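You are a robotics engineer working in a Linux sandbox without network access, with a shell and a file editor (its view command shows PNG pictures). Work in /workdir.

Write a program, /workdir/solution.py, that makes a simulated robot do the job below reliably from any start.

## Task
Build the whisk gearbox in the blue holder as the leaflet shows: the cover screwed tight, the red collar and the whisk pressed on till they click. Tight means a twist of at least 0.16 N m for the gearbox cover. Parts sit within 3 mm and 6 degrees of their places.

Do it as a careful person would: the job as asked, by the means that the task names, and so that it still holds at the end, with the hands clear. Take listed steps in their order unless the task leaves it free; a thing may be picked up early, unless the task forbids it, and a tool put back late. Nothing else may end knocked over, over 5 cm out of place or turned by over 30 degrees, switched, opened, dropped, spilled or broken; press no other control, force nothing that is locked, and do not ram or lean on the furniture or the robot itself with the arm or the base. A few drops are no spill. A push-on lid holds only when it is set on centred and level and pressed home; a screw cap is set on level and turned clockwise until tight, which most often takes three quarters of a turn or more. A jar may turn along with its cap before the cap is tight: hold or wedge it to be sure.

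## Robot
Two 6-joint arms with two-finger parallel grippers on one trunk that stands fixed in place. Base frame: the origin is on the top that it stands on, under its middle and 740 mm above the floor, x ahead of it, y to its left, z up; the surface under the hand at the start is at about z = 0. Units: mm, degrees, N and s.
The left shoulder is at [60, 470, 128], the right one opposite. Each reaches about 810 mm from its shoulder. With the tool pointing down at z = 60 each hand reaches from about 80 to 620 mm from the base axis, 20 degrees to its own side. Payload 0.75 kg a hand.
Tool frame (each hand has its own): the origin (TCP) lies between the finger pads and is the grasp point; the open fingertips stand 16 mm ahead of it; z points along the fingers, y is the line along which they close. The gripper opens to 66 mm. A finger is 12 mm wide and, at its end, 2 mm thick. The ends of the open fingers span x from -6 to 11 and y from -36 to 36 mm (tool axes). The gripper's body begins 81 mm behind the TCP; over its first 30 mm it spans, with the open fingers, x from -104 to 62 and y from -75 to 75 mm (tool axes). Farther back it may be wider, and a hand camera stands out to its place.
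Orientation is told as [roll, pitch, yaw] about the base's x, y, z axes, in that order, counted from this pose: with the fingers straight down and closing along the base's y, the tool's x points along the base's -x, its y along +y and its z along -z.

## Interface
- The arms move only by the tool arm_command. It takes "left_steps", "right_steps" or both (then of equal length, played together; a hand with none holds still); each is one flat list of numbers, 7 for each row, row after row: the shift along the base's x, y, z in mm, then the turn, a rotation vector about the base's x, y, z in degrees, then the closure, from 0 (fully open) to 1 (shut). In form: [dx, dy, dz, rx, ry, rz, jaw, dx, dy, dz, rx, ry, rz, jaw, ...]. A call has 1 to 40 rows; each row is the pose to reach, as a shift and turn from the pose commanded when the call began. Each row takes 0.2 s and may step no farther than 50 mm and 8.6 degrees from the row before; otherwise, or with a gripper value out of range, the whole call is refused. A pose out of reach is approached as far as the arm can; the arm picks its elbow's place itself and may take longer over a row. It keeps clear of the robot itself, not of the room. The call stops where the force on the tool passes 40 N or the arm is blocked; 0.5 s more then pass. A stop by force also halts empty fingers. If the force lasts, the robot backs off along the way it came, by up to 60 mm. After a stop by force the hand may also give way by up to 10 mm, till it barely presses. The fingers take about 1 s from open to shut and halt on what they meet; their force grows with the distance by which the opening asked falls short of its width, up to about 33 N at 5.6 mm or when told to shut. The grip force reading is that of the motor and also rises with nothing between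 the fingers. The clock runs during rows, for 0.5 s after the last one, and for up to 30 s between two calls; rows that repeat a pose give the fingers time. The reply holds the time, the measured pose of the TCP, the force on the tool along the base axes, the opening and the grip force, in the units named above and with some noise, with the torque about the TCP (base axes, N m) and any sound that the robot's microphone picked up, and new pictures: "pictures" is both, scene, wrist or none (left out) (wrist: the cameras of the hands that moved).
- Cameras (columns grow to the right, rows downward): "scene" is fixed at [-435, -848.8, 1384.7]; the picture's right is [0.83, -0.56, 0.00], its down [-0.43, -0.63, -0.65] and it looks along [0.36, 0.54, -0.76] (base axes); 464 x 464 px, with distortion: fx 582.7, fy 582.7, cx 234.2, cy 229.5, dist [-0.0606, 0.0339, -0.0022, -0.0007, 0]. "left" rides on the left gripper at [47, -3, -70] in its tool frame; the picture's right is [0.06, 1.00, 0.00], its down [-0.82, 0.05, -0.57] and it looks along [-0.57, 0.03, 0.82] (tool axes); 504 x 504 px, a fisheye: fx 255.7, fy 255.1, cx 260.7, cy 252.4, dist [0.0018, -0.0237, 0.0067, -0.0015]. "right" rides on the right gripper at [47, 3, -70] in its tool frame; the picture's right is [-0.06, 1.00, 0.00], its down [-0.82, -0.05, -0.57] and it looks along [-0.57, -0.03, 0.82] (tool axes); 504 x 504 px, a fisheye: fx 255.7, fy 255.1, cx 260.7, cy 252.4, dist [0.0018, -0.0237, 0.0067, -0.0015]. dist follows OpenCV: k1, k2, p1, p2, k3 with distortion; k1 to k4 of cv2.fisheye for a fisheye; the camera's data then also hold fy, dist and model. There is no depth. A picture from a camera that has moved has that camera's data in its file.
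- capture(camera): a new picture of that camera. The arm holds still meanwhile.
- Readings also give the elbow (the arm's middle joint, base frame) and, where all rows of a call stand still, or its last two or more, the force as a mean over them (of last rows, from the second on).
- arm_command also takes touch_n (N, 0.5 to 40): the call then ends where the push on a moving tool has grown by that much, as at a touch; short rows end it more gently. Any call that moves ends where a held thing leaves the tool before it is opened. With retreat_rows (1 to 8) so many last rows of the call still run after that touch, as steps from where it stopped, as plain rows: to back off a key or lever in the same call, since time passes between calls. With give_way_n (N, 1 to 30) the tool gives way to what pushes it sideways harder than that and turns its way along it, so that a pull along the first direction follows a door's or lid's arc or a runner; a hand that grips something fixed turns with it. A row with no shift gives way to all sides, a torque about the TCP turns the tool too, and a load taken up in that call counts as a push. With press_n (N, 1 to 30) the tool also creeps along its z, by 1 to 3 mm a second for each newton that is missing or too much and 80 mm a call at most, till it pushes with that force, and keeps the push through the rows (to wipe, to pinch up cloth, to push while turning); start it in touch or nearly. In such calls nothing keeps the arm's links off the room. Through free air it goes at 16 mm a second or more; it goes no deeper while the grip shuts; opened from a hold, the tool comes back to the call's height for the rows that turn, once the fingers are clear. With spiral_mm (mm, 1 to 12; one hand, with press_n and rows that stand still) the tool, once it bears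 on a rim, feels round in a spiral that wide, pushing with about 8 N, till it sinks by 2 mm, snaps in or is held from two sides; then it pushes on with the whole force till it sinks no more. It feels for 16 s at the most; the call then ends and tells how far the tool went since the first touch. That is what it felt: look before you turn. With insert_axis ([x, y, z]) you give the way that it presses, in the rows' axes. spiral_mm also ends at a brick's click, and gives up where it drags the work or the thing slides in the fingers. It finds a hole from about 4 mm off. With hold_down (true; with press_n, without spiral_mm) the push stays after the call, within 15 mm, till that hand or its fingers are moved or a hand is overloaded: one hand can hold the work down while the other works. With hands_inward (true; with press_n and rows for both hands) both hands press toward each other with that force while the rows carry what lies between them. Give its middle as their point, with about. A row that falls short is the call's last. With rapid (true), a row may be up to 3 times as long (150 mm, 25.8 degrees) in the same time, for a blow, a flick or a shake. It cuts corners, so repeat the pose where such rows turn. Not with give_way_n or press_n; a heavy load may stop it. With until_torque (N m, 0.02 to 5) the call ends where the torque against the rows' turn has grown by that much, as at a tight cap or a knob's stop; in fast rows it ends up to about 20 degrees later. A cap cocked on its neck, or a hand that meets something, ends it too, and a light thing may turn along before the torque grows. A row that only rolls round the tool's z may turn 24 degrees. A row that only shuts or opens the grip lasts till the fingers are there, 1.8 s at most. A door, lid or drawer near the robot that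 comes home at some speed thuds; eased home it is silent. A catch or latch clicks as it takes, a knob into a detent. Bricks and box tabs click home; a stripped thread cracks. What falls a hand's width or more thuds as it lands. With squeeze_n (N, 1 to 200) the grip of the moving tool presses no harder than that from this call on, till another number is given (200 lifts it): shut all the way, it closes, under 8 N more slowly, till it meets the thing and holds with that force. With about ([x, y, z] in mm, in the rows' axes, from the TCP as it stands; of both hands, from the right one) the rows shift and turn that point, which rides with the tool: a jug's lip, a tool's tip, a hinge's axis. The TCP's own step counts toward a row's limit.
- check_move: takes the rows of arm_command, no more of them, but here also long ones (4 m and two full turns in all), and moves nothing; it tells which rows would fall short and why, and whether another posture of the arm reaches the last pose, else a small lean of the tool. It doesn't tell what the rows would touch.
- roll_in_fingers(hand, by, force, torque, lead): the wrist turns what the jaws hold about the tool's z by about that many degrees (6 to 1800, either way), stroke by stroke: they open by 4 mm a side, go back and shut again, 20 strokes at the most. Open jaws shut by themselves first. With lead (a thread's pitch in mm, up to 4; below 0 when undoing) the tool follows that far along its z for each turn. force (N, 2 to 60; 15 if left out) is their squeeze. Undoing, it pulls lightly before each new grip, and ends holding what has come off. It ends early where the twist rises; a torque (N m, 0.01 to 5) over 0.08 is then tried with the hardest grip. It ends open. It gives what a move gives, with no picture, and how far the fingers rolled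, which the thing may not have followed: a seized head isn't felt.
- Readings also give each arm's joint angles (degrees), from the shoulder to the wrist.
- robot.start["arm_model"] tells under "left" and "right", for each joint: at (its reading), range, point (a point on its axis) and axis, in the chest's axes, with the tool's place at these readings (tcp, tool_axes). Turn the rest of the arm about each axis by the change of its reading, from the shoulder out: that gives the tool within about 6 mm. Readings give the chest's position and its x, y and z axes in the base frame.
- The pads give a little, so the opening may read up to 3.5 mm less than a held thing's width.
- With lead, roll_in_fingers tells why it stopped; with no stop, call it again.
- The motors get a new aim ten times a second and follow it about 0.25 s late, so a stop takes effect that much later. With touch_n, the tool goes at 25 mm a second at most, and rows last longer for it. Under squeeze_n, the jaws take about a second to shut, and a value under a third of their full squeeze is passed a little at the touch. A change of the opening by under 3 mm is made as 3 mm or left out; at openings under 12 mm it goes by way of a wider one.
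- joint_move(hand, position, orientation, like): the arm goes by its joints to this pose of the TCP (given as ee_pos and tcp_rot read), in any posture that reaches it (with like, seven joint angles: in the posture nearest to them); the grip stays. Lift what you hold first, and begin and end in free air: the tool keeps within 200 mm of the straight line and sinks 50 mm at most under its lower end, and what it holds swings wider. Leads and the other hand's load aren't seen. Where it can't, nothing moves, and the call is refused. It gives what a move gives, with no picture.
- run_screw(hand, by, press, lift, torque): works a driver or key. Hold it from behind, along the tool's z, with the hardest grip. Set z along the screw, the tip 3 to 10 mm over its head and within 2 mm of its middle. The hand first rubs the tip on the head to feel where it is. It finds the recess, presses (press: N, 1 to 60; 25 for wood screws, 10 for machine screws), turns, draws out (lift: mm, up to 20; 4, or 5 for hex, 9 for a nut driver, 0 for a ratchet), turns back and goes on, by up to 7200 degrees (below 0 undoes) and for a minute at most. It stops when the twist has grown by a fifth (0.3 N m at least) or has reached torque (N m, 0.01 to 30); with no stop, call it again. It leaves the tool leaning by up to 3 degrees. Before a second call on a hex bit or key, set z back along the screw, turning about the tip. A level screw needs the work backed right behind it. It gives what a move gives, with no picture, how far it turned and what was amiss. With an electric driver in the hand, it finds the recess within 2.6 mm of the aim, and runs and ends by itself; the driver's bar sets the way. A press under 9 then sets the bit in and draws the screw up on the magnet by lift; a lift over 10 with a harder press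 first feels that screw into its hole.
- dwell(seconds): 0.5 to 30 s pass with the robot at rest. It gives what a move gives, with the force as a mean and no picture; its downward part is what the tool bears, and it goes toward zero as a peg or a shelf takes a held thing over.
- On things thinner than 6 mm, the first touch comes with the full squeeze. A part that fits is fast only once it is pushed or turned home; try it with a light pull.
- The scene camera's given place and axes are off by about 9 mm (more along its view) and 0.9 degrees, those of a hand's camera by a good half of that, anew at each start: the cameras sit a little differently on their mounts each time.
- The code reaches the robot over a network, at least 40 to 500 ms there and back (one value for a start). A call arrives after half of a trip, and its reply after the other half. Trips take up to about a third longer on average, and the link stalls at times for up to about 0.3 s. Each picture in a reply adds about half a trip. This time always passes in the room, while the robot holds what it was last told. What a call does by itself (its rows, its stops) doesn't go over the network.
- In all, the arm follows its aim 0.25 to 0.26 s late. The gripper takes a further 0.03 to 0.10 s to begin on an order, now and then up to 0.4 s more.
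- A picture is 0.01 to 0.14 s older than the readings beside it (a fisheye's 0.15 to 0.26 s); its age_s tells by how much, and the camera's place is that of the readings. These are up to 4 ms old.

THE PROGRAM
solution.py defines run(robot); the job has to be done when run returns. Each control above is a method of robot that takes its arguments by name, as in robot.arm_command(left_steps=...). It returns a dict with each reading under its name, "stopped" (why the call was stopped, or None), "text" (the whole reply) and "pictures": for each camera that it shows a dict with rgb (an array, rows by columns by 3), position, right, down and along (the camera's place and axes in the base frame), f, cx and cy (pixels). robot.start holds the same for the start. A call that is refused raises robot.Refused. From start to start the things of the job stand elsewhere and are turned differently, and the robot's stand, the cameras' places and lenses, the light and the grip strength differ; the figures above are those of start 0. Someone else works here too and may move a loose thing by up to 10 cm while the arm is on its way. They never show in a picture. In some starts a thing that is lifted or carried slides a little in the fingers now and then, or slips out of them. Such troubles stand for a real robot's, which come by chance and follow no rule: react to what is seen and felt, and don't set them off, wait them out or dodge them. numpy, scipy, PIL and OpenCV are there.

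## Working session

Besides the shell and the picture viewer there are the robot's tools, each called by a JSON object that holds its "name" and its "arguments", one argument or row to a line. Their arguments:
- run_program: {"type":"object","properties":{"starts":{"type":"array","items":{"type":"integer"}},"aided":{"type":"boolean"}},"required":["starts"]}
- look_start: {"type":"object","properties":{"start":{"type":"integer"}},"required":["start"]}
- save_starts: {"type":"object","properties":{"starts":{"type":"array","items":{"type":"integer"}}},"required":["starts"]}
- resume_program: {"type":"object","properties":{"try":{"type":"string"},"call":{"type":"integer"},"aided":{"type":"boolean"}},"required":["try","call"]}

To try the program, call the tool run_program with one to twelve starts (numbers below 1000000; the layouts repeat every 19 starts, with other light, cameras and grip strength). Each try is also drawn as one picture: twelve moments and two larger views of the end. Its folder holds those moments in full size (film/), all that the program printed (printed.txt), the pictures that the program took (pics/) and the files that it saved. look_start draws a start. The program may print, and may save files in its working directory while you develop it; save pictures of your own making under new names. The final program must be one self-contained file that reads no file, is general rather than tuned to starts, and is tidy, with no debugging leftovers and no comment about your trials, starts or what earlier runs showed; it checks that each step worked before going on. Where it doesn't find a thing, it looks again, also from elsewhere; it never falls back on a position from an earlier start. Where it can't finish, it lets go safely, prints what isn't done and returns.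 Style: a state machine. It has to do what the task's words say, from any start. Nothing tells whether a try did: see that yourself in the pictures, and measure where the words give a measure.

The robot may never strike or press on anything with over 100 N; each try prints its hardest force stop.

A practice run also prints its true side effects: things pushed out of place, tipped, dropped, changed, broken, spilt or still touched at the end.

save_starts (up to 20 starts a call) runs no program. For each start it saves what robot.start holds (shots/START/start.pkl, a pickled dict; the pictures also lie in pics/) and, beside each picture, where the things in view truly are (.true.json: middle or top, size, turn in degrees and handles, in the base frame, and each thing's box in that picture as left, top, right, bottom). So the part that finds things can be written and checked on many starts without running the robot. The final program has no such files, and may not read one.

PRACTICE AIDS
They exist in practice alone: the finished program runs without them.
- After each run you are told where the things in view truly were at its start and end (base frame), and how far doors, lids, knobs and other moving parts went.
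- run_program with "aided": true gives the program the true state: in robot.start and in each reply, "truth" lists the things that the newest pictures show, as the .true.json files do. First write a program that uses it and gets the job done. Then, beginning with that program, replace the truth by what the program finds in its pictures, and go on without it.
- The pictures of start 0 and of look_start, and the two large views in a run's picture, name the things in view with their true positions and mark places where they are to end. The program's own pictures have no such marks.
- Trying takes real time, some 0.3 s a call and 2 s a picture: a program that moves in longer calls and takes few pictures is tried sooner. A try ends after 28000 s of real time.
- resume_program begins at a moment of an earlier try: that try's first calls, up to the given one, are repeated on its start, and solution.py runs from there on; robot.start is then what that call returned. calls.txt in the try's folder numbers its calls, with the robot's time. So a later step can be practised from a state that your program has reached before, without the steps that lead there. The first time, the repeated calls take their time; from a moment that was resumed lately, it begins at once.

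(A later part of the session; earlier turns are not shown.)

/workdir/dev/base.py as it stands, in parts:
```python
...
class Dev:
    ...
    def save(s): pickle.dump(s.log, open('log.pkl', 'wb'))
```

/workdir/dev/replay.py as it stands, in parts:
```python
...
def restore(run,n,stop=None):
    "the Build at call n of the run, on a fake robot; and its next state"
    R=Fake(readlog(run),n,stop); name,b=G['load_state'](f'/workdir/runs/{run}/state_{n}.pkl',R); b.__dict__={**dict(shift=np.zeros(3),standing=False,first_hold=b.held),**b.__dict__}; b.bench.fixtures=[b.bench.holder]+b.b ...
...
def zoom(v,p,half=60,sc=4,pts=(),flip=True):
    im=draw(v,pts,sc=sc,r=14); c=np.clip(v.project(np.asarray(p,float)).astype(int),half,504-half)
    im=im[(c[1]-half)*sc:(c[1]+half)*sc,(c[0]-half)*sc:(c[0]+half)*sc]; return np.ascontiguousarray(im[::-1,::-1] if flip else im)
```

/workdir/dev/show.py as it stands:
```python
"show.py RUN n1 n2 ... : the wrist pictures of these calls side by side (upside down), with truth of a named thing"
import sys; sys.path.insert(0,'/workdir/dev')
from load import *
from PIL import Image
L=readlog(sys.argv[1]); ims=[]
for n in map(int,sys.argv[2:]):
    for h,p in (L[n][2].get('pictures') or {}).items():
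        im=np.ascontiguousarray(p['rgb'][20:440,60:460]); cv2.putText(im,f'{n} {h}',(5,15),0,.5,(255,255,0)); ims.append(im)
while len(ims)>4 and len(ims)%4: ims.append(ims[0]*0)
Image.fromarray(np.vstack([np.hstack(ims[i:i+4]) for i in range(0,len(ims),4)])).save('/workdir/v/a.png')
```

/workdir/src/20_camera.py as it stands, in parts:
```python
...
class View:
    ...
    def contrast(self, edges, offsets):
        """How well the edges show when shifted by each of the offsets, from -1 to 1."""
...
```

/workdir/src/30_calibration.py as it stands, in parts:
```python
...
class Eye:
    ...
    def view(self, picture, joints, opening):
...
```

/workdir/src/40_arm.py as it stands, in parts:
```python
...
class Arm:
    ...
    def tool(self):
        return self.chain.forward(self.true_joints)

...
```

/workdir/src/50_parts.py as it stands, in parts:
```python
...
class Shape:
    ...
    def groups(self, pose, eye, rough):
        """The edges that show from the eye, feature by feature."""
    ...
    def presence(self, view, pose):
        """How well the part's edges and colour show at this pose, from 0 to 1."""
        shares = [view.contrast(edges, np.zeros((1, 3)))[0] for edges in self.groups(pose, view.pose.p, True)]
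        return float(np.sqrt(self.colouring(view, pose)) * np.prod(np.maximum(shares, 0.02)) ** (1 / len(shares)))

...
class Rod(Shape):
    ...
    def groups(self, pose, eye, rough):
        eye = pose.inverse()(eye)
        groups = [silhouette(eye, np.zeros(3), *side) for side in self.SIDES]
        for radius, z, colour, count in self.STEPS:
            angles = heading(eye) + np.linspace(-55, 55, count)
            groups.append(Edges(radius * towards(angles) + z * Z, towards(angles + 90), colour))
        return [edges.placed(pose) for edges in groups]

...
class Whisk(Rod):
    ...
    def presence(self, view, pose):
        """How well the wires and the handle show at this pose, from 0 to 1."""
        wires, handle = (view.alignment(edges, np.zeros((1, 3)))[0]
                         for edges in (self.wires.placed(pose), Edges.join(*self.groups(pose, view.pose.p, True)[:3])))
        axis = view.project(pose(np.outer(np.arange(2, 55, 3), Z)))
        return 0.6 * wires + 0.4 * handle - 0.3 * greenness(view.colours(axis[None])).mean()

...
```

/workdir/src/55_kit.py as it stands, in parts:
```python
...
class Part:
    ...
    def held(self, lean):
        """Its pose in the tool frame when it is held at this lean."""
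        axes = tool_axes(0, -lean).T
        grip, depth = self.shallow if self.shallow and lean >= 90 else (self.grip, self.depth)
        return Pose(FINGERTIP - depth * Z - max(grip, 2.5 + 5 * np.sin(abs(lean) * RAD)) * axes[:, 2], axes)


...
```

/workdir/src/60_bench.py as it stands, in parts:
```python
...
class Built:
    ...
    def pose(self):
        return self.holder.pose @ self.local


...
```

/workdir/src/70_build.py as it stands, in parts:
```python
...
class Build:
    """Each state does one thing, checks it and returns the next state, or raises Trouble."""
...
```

View /workdir/v/a.png

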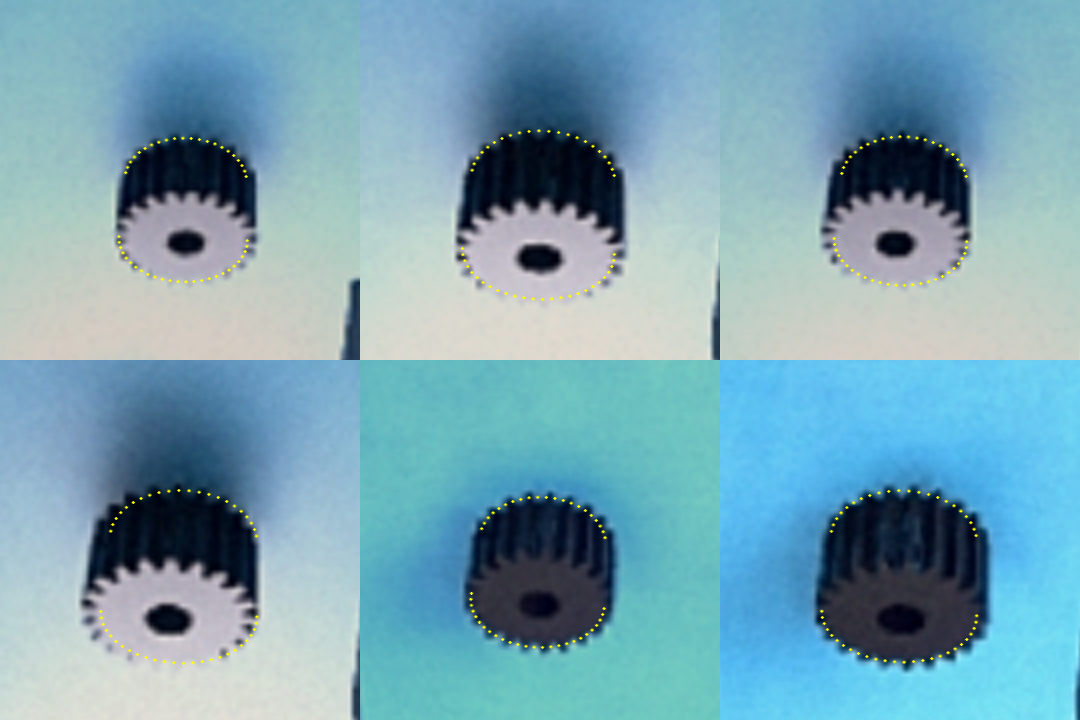

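```bash
cd /workdir; cat > /tmp/t8.py <<'EOF'
import sys; sys.path.insert(0,'/workdir/dev')
from replay import *
from PIL import Image
import glob,re
ims=[]
_m=Build.measure_hold
def spy(self,view,anew=False):
    before=self.held; _m(self,view,anew); sh=self.thing.shape; a=self.arm
    new,old=a.tool@self.held,a.tool@before
    print(self.robot.n,anew,before.p,self.held.p,'presence',round(sh.presence(view,old),2),round(sh.presence(view,new),2),[round(float(view.contrast(e,np.zeros((1,3)))[0]),2) for e in sh.groups(new,view.pose.p,True)])
    ims.append(zoom(view,new.p,36,5,np.vstack([e.points for e in sh.groups(new,view.pose.p,True)]),False))
Build.measure_hold=spy
for run,n0,n1 in (('039_start116',53,62),('039_start118',180,190),('039_start119',161,167),('039_start113',55,61)):
    b,state=restore(run,n0)
    try:
        while b.robot.n<n1: state=state()
    except (Done,Trouble) as e: print('x',e)
while len(ims)%4: ims.append(ims[0]*0)
Image.fromarray(np.vstack([np.hstack(ims[i:i+4]) for i in range(0,len(ims),4)])).save('/workdir/v/a.png')
EOF
python /tmp/t8.py
```

```text
56 True [ 5.5 -0.1 19.8] [ 5.2  0.  19.9] presence 0.73 0.73 [1.0, 0.77]
58 False [ 5.2  0.  19.9] [ 7.2 -0.  19.4] presence 0.1 0.5 [1.0, 0.5]
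59 False [ 7.2 -0.  19.4] [ 7.3 -0.  19.4] presence 0.48 0.47 [1.0, 0.47]
183 True [ 6.1 -1.8 20. ] [10.7  0.1 17.9] presence 0.02 0.13 [0.47, 0.38]
185 False [10.7  0.1 17.9] [10.7  0.  17.9] presence 0.05 0.05 [0.33, 0.05]
186 False [10.7  0.  17.9] [10.6  0.  18. ] presence 0.03 0.03 [0.34, -0.16]
163 True [ 2.3  0.2 18.3] [ 2.2  0.  18.2] presence 0.28 0.28 [0.82, 0.95]
165 False [ 2.2  0.  18.2] [ 2.1 -0.  18.3] presence 0.43 0.42 [0.74, 0.89]
166 False [ 2.1 -0.  18.3] [ 2.2 -0.  18.3] presence 0.38 0.39 [0.81, 0.8]
57 True [ 6.4  0.3 19.9] [ 6.1  0.  20.1] presence 0.6 0.6 [1.0, 0.79]
59 False [ 6.1  0.  20.1] [ 5.9  0.1 20.2] presence 0.21 0.21 [1.0, 0.08]
60 False [ 5.9  0.1 20.2] [ 5.9  0.1 20.2] presence 0.23 0.23 [1.0, 0.1]
```

View /workdir/v/a.png

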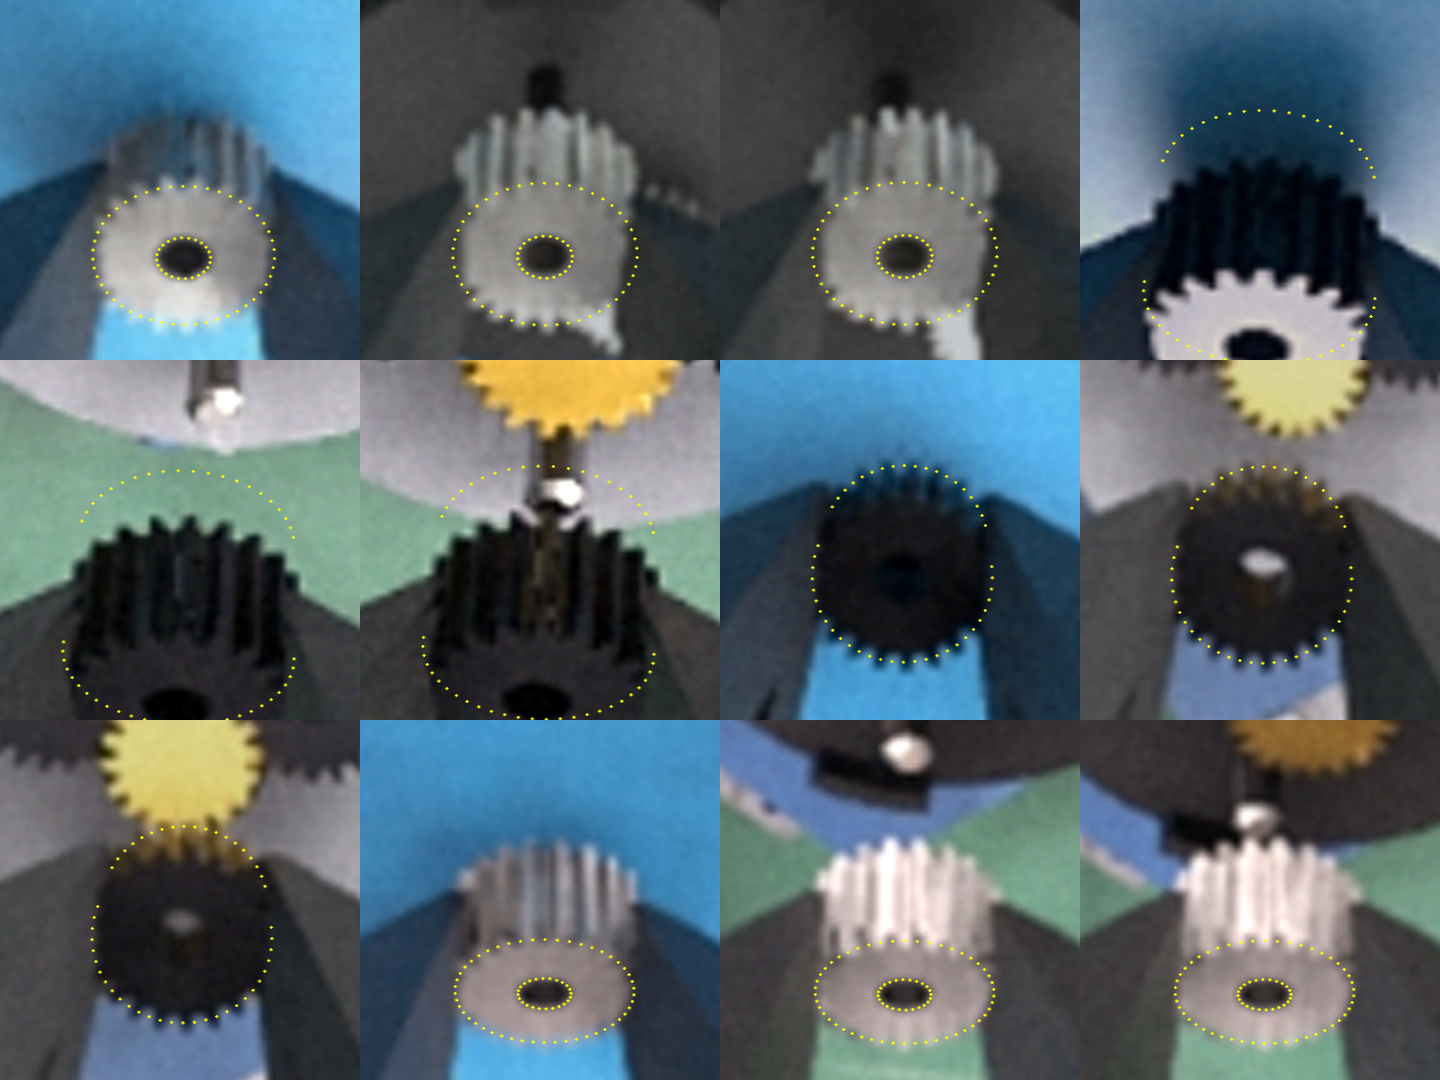

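```bash
cd /workdir; awk '$1>=22 && $1<=90' runs/039_start112/out.txt | cut -c1-150; echo; awk '$1>=22 && $1<=70' runs/039_start118/out.txt | cut -c1-150; awk '$1>=33 && $1<=38' runs/039_start118/moves.txt | cut -c1-170; echo; awk '$1>=162 && $1<=166' runs/039_start113/moves.txt | cut -c1-270; sed -n 163,166p runs/039_start113/calls.txt | cut -c1-200;  python dev/show.py 039_start112 24 25 27 54;cp v/a.png v/b.png;  python dev/show.py 039_start118 33 34 38 40
```

```text
  24 t 105.2 approach   brass pinion l op 29.9 F[ 2.  -1.5  3.2] lean37 at[ -3.4 231.9   2.9] presence0.67 
  25 t 107.4 close_in   brass pinion l op 29.9 F[ 0.9 -1.1  4.2] lean38 at[ -3.1 232.2   2.1] presence0.73 
27 TROUBLE in grasp the fingers shut to 0 mm on the brass pinion
  29 t 114.7 back_off   brass pinion l op  0.0 F[-0.6  0.8 -5.9]  
  29 t 114.7 approach   brass pinion l op  0.0 F[-0.6  0.8 -5.9] lean38 at[ -3.1 232.2   2.1]  
  49 t 191.6 search     [('nose co', [333, 276, 4]), ('yellow ', [153, -51, 4]), ('white p', [209, 280, 4]), ('black p', [271, 276, 4]), ('black p', [
49 TROUBLE in inspect no arm can get there
  50 t 196.0 back_off   brass pinion r op 65.9 F[1.  3.5 1.9]  
54 TROUBLE in approach the brass pinion has fallen over presence0.46
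  55 t 211.3 back_off   brass pinion l op 29.9 F[ 0.7 -0.8  2.9]  
  57 t 224.0 approach   brass pinion l op 29.9 F[ 1.3 -1.8  3.3] lean52 at[ -3.6 216.3   6.3] lying174 presence0.38 
  58 t 226.3 close_in   brass pinion l op 29.9 F[ 1.2 -0.9  4.4] lean52 at[ -3.6 216.5   5.4] lying174 presence0.28 
  60 t 230.2 grasp      brass pinion l op 10.1 F[ 0.7 -0.9  1.9] lean52 held[11.7 -0.5  4.5] INDIRECT  
  67 t 249.9 put_down   brass pinion l op 25.9 F[  5.5 -15.5  -4.6] lean52 at[ 384.  -164.6    6.3] lying-60  
  71 t 264.9 approach   brass pinion r op 29.9 F[-1.8 -0.7  2.7] lean52 at[ 379.5 -165.8    3.8] lying-60 presence0.87 
  72 t 267.1 close_in   brass pinion r op 29.9 F[1.7 0.1 2.2] lean52 at[ 380.1 -165.4    4.2] lying-60 presence0.86 
  74 t 270.9 grasp      brass pinion r op 10.1 F[-0.6 -1.2  3.9] lean52 held[-3.5 -0.1 26.1]  
  77 t 282.7 carry      brass pinion r op 10.1 F[2.2 3.5 3.6] lean37 miss[ 0.6  0.1 13.9] held[-3.5 -0.1 26.1] tilt1.0  
  83 t 291.5 aim        brass pinion r op 10.1 F[ 8.3 22.8 -0.5] miss[-0.5  0.8  4.6] held[-3.  -0.  26.6] tilt0.4  
  84 t 293.7 land       brass pinion r op 10.1 F[0.5 2.4 3.4] miss[ 0.1  0.2 -5.7] held[-3.  -0.  26.6] tilt0.2  
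  87 t 299.0 release    brass pinion r op 15.8 F[ -7.5 -17.4  -2.2] bras[ 0.2 -0.3  0. ]fit1.00 showing0.77 

  22 t 100.8 approach   wire whisk   r op 30.9 F[-5.5 -9.4 -0.8] lean24 at[230.3 -53.4  27.1] lying18 presence0.46 
  23 t 103.8 close_in   wire whisk   r op 30.9 F[0.9 0.8 4.9] lean24 at[215.1 -58.2  27.6] lying17 presence0.49 
  25 t 108.3 grasp      wire whisk   r op 12.5 F[ 7.3 12.4 -0.1] lean22 held[30.2 -0.1 19.4] INDIRECT  
  31 t 124.4 put_down   wire whisk   r op 27.6 F[ 1.3  1.6 -5.7] lean11 at[320.  -99.2   4.5] lying90  
  33 t 134.5 approach   brass pinion r op 22.5 F[0.4 1.3 3.7] lean25 at[218.3 -56.7  -3.3] presence0.72 
  34 t 137.1 close_in   brass pinion r op 22.4 F[2.4 1.4 8.3] lean25 at[216.9 -57.1  -3.2] presence0.83 
36 TROUBLE in grasp something is in the way of the hand
  38 t 144.8 back_off   brass pinion r op 22.5 F[ 0.3  0.9 -5.3]  
  38 t 144.8 approach   brass pinion r op 22.5 F[ 0.3  0.9 -5.3] lean25 at[216.9 -57.1  -3.2]  
  40 t 149.1 search     [('nose co', [303, 152, 4]), ('black p', [242, 161, 4]), ('gearbox', [237, -326, 4]), ('spindle', [313, 215, 4]), ('black p', 
  42 t 154.8 inspect    brass pinion r op 66.0 F[0.9 1.2 3.3] presence0.73 
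  44 t 166.4 approach   brass pinion r op 17.6 F[-0.9 -2.3  2.1] lean12 at[221.7 -58.2  -2.6] presence0.86 
  45 t 168.6 close_in   brass pinion r op 17.6 F[0.8 1.2 2.8] lean12 at[220.3 -58.   -0.7] presence0.70 
  47 t 171.9 grasp      brass pinion r op  9.8 F[1.  5.6 6.1] lean12 held[ 6.  -0.1 28.2] INDIRECT  
  53 t 188.6 put_down   brass pinion r op 26.0 F[ 0.7  1.1 -5.1] lean11 at[ 355. -140.    0.]  
  55 t 199.7 approach   brass pinion r op 30.0 F[-0.5  0.1  3.5] lean37 at[ 353.9 -139.1    1.7] presence0.71 
  56 t 202.1 close_in   brass pinion r op 30.0 F[-2.3 -4.4  2.3] lean37 at[ 353.6 -139.     2.9] presence0.71 
  59 t 207.1 grasp      brass pinion r op  9.9 F[0.5 1.5 3.5] lean38 held[-3.9  0.1 26.1]  
  62 t 218.8 carry      brass pinion r op  9.9 F[0.7 1.  3.1] lean37 miss[ 2.   1.8 16.9] held[-3.9  0.1 26.1] tilt1.1  
  64 t 223.1 aim        brass pinion r op  9.9 F[ 5.6 11.4 -1.7] miss[0.6 0.4 4.9] held[-3.9  0.1 26.1] tilt0.6  
  65 t 225.3 land       brass pinion r op  9.9 F[1.5 2.8 2.7] miss[ 0.4 -0.2 -5.9] held[-3.9  0.1 26.1] tilt0.4  
  68 t 231.1 release    brass pinion r op 16.9 F[-4.7 -7.9 -0.8] bras[ 0.  -0.3  0. ]fit1.00 showing0.82 
33 r 22 goal [231.1 -59.8  54.5] err [ 1.   1.2  1.5 -0.1  0.8  0.1] F [0.4 1.3 3.7] op 22.5 q [  58.8   31.3   81.3   20.3   80.  -125.3]  
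34 r 5 goal [225.8 -56.7  36.6] err [-0.6 -0.4 -0.6 -0.5  0.6  0. ] F [2.4 1.4 8.3] op 22.4 q [  59.6   32.8   82.9   20.4   76.8 -125.3]  
35 r 4 goal [219.5 -57.1  25.7] err [ 5.1  0.2 11.2  0.5  0.4 -0.3] F [ 3.4 -0.8 17.9] op 21.4 q [  59.5   32.3   83.9   21.    75.6 -125.9]  
36 r 4 goal [219.5 -57.1  25.7] err [ 5.1  0.3 11.1  0.8  0.3 -0.4] F [ 2.7 -2.6 20. ] op 21.4 q [  59.5   32.1   84.2   21.1   75.1 -126. ]  
38 r 6 goal [234.8 -57.1  59.5] err [-3.  -0.4 -5.9 -0.4  0.3  0.2] F [ 0.3  0.9 -5.3] op 22.5 q [  58.7   31.6   81.6   20.6   78.7 -125.5]  

163 l 23 goal [177.2 149.8 163.4] err [ 0.  -0.4  1.   0.9 -0.3 -0.3] F [ 2.3 -8.8  1.7] op 31.5 q [ 75.6   3.3  98.7 -10.2  87.5 -23.9]  
163 392.5 s arm_command
164 397.1 s arm_command
165 398.4 s arm_command
166 400.6 s check_move
```

```bash
cd /workdir; awk '$1>=266 && $1<=300' runs/039_start115/out.txt | cut -c1-150; awk '$1>=270 && $1<=289' runs/039_start115/moves.txt | cut -c1-190; echo; awk '$1>=336 && $1<=368' runs/039_start114/out.txt | cut -c1-150; awk '$1>=344 && $1<=366' runs/039_start114/moves.txt | cut -c1-190; python - <<'EOF'
from PIL import Image
import numpy as np
Image.fromarray(np.vstack([np.array(Image.open('/workdir/v/b.png'))[:,:1200],np.array(Image.open('/workdir/v/a.png'))[:,:1200]])).save('/workdir/v/c.png')
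EOF
```

```text
 266 t 740.2 aim        nose collar  l op 29.0 F[  4.8 -11.6   0.2] miss[ 0.4 -0.6  4.9] held[ 6.4  0.1 19.7] tilt0.2  
 267 t 743.3 land       nose collar  l op 29.2 F[ 1.2 -2.7 11.6] miss[ 0.4 -2.6 -3.3] held[ 6.4  0.1 19.7] tilt0.7  
 270 t 748.8 release    nose collar  l op 41.9 F[ 0.9 -2.7 -3.7] nose[ 0.8 -1.1  0.1]fit0.83 showing0.96 
 272 t 754.4 reach_top  nose collar  l op 16.9 F[  6.8 -16.2   2.7] lean1  
278 TROUBLE in press the nose collar does not click
 279 t 769.6 back_off   nose collar  l op 16.9 F[-3.   7.7 -1.9]  
 283 t 779.1 reach_top  nose collar  r op 17.5 F[0.3 1.3 4. ] lean0  
 290 t 798.1 press      nose collar  r op 17.5 F[ 1.2  2.4 -5.1]  
 292 t 807.4 approach   wire whisk   r op 24.5 F[0.5 0.7 3.5] lean10 at[ 361.2 -155.9    2.9] lying-180 presence0.55 
 293 t 810.4 close_in   wire whisk   r op 24.5 F[-0.2 -0.1  2.5] lean10 at[ 361.8 -155.5    0.8] lying-180 presence0.52 
 295 t 814.1 grasp      wire whisk   r op 12.4 F[-0.3 -1.2  2.8] lean9 held[31.3  0.3 20.1]  
297 TROUBLE in carry stopped in row 5 (right hand): the held thing left the tool; the commanded pose is now the measured one
 298 t 818.9 back_off   wire whisk   r op  0.0 F[-0.8 -1.3 -0.8]  
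 298 t 818.9 approach   wire whisk   r op  0.0 F[-0.8 -1.3 -0.8] lean9 at[ 361.8 -155.5    0.8] lying-180  
 300 t 825.5 search     [('wire wh', [364, -155, 5])]
270 l 7 goal [200.9 -36.8 140.6] err [ 0.3 -0.8  0.9 -0.   0.4  0.3] F [ 0.9 -2.7 -3.7] op 41.9 q [ 72.5  25.8  70.9   6.2  70.8 -15.4]  
272 l 14 goal [204.7 -40.2 135.1] err [ 0.1 -0.7 -0.6  0.7 -0.6  0.1] F [  6.8 -16.2   2.7] op 16.9 q [73.9 37.8 50.7  1.4 91.7 61.8]  
273 l 5 goal [204.7 -40.2 118.1] err [-0.4 -1.3  1.3  0.3 -0.2  0.2] F [  4.2 -16.    1. ] op 16.9 q [73.9 37.7 53.8  2.1 88.5 61.7]  
274 l 1 goal [204.7 -40.2 118.1] err [-0.9 -0.6  1.   0.1 -0.3  0.1] F [  4.8 -17.7   2.8] op 16.9 q [73.9 37.3 54.5  2.1 88.  61.7]  
275 l 9 goal [204.7 -40.2 111.1] err [-0.8  0.1  8.2 -0.9 -0.3 -0.1] F [ 1.7 -7.2 10.2] op 16.7 q [73.8 36.2 56.5  2.3 86.2 61.4] {'contact': True, 'push': 12} 
276 l 9 goal [204.7 -40.2 111.1] err [-0.6 -0.4  7.7 -0.3 -0.1 -0.3] F [-3.4 11.2 19.2] op 17.3 q [73.8 36.9 55.3  2.3 87.2 61.1] {'contact': True, 'push': 18} 
277 l 9 goal [204.7 -40.2 111.1] err [-0.4 -0.3  7.5 -0.7 -0.  -0.1] F [ 1.4 -7.5 37.5] op 17.5 q [73.7 36.6 56.   2.5 86.6 61.2] {'contact': True, 'push': 24} 
278 l 3 goal [204.7 -40.2 133.1] err [ 0.3 -0.1 -4.   0.5 -0.  -0.1] F [-2.9  7.7 -1.8] op 16.9 q [73.7 37.7 52.   2.2 90.6 61.3]  
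281 l 16 goal [240. 300. 200.] err [-0.1 -0.9  1.9 -0.2  0.2 -0. ] F [ 4.1 -4.2  3.3] op 16.9 q [ 42.8 -21.3 116.6   2.5  84.4  25. ]  
283 r 13 goal [201.8 -35.2 135.1] err [ 0.7 -0.8 -2.4 -0.6 -0.   0.5] F [0.3 1.3 4. ] op 17.5 q [69.4 20.  80.2  5.7 81.4 -3.6]  
284 r 4 goal [201.8 -35.2 118.1] err [ 0.5 -0.6  0.4 -0.3 -0.   0.1] F [0.8 1.7 5.7] op 17.5 q [69.5 20.4 82.3  5.8 78.7 -3.1]  
285 r 9 goal [201.8 -35.2 111.1] err [ 0.3  0.6  6.2  0.6 -0.2 -0. ] F [-1.1 -3.5 18.4] op 17.6 q [69.5 20.1 83.2  5.9 77.3 -3. ] {'contact': True, 'push': 12} 
286 r 9 goal [201.8 -35.2 111.1] err [ 0.3  1.   6.   0.7 -0.3 -0. ] F [-1.2 -3.9 23.2] op 17.6 q [69.5 20.1 83.2  5.8 77.2 -2.9] {'contact': True, 'push': 18} 
287 r 9 goal [201.8 -35.2 111.1] err [ 0.4  1.   5.8  0.8 -0.   0.1] F [ 1.1  1.2 27.2] op 17.6 q [69.4 20.1 83.2  6.1 77.1 -3.2] {'contact': True, 'push': 24} 
288 r 9 goal [201.8 -35.2 111.1] err [ 0.2  1.1  5.5  0.7 -0.5  0.1] F [ 1.5  5.2 29.1] op 17.5 q [69.6 20.1 83.3  5.6 77.  -2.9] {'contact': True, 'push': 30} 
289 r 9 goal [201.8 -35.2 111.1] err [-0.3 -0.5  0.4 -0.   0.1  0.1] F [-2.5 -4.6 26. ] op 17.5 q [69.5 20.6 83.5  6.  77.2 -3.1] {'contact': True, 'push': 36} heard: snap

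 340 t 855.3 aim        wire whisk   r op 12.2 F[10.2  9.2 -4.1] miss[-0.3 -0.1  3.6] held[30.9 -0.2 16.5] tilt0.3 nose[-0.1 -0.2 -0. ]fit0.84 nose[-0
 341 t 857.7 land       wire whisk   r op 12.2 F[-6.3 -8.4  6.8] miss[ 0.1  1.1 -3.2] held[30.9 -0.2 16.5] tilt0.4  
 342 t 860.1 push_in    wire whisk   r op 12.2 F[-1.7 -1.8  9.2] miss[-0.   0.6 -5.4] held[30.8  0.  16.5] tilt0.3  
 345 t 865.6 release    wire whisk   r op 22.4 F[-8.2 -6.2  1.9]  
 348 t 878.4 reach_top  wire whisk   r op 12.2 F[ 7.6 15.3  7.4] lean12 crown[-3.8  1.5  0. ] 
357 TROUBLE in press the wire whisk does not click
 358 t 903.1 back_off   wire whisk   r op 11.5 F[ -5.3 -11.6  -5.9]  
 360 t 906.3 reach_top  wire whisk   r op 11.5 F[ 6.6 16.6  7.6] lean12 crown[-4.5 -0.8  0. ] 
 365 t 916.8 press      wire whisk   r op 11.5 F[ -4.  -11.5  -6.8]  
345 r 10 goal [302.4 -23.1 130.2] err [ 0.1  0.3  0.2 -0.2  0.1 -0.1] F [-8.2 -6.2  1.9] op 22.4 q [  40.    46.9   66.2   75.1  101.5 -113.8]  
347 r 23 goal [ 254.1 -144.   283.5] err [2.  0.7 1.1 0.1 0.  0.4] F [7.8 6.3 4.3] op 12.2 q [ 41.7   7.2  77.3  39.1 103.5 -27.4]  
348 r 24 goal [257.9   9.9 265.6] err [-0.5  0.5  1.2 -0.3 -0.1  0.8] F [ 7.6 15.3  7.4] op 12.2 q [67.1 28.3 42.2  4.9 97.2 -4.1]  
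348 r 47 goal [257.9   9.9 265.6] err [-0.5  0.5  1.2 -0.3 -0.1  0.8] F [ 7.6 15.3  7.4] op 12.2 q [67.1 28.3 42.2  4.9 97.2 -4.1]  
349 r 5 goal [254.1  11.4 248.6] err [ 0.3 -0.1  1.1 -0.2  0.   0.4] F [ 6.4 14.9  6.3] op 12.2 q [67.4 26.2 48.9  4.8 92.4 -3.5]  
350 r 9 goal [254.1  11.4 241.6] err [-1.8 -2.   0.2 -0.3 -0.1  0.1] F [-0.9 -0.4  1.9] op 11.5 q [67.6 25.  52.4  4.6 90.1 -3. ] {'contact': True, 'push': 12} 
351 r 9 goal [254.1  11.4 241.6] err [-2.1  2.4 -1.  -0.1  0.4  0.2] F [-1.9  0.1 14.2] op 11.9 q [67.7 26.  51.   5.1 90.6 -3. ] {'contact': True, 'push': 18} 
352 r 9 goal [254.1  11.4 241.6] err [-1.9 -2.5 -0.9 -0.6  0.1  0.2] F [-3.5 -7.   6.3] op 11.5 q [67.6 25.2 52.3  4.7 90.5 -3.2] {'contact': True, 'push': 24} 
353 r 9 goal [254.1  11.4 241.6] err [-2.8  4.4 -1.8  0.3  0.5  0.2] F [-2.   1.1 22.4] op 11.9 q [67.7 26.1 51.   5.3 90.1 -2.9] {'contact': True, 'push': 30} 
354 r 9 goal [254.1  11.4 241.6] err [-4.7 -3.  -1.9 -0.9  0.2  0.5] F [ 1.1  5.9 22.3] op 11.9 q [67.8 25.  52.7  4.7 90.5 -3.2] {'contact': True, 'push': 36} 
355 r 9 goal [254.1  11.4 241.6] err [-5.   4.9 -2.8  0.1  0.5  0.2] F [-2.6 -0.8 28.1] op 11.9 q [68.  26.2 51.1  5.2 90.2 -2.6] {'contact': True, 'push': 42} 
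356 r 9 goal [254.1  11.4 241.6] err [-5.9 -1.4 -2.7 -0.6  0.3  0.4] F [ 0.2  4.2 28.8] op 11.9 q [68.  25.  52.9  4.8 90.2 -2.9] {'contact': True, 'push': 48} 
357 r 6 goal [254.1  11.4 263.6] err [-0.8  0.8 -1.5 -0.5 -0.   0.4] F [ -5.  -11.5  -7.3] op 11.5 q [67.6 27.8 43.8  4.6 96.2 -3.1]  
360 r 5 goal [259.2   9.4 265.6] err [-0.6  0.   0.1 -0.1  0.1 -0. ] F [ 6.6 16.6  7.6] op 11.5 q [68.1 27.7 43.2  1.5 96.6 12.1]  
361 r 5 goal [254.7   8.6 248.6] err [ 0.8 -0.9  1.   0.  -0.1  0.2] F [ 6.  15.8  6.4] op 11.5 q [68.5 25.2 50.6  1.4 91.6 12.3]  
362 r 1 goal [254.7   8.6 248.6] err [ 1.2  0.2  0.5  0.2 -0.3 -0.3] F [-2.4 -8.5 -4.2] op 11.5 q [68.6 25.3 50.6  1.1 91.3 12.9]  
363 r 9 goal [254.7   8.6 241.6] err [-1.7 -1.8 -1.1 -0.2  0.3  0.1] F [2.6 7.3 6.7] op 11.5 q [68.6 24.5 53.6  1.6 89.7 12.7] {'contact': True, 'push': 12} 
364 r 9 goal [254.7   8.6 241.6] err [-0.7  0.6 -4.7 -0.7  0.2  0.1] F [ 1.3  4.2 13.5] op 11.5 q [68.7 25.5 52.6  1.3 90.2 12.7] {'contact': True, 'push': 18} heard: snap
365 r 6 goal [254.7   8.6 263.6] err [-0.6  0.9 -1.7 -0.3  0.1 -0.1] F [ -4.  -11.5  -6.8] op 11.5 q [68.7 27.1 45.1  1.3 95.7 12.7]  
```

```bash
cd /workdir; wc -l src/*.py; cat dev/build.sh
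```

```text
   191 src/10_geometry.py
   222 src/20_camera.py
   250 src/30_calibration.py
   218 src/40_arm.py
    66 src/45_map.py
   314 src/50_parts.py
    79 src/55_kit.py
   224 src/60_bench.py
   498 src/70_build.py
  2062 total
#!/bin/bash
# build.sh [extra dev files...] : src/*.py + hooks + extras -> solution.py
cd /workdir; python - "$@" <<'PY'
import sys,glob
parts=[open(f).read().strip('\n') for f in sorted(glob.glob('src/*.py'))]
if len(sys.argv)>1: parts+=[open('dev/'+f+'.py').read().strip('\n') for f in ['hook']+sys.argv[1:]]
open('solution.py','w').write('\n\n\n'.join(parts)+'\n')
PY
python -m py_compile solution.py && wc -l solution.py
```

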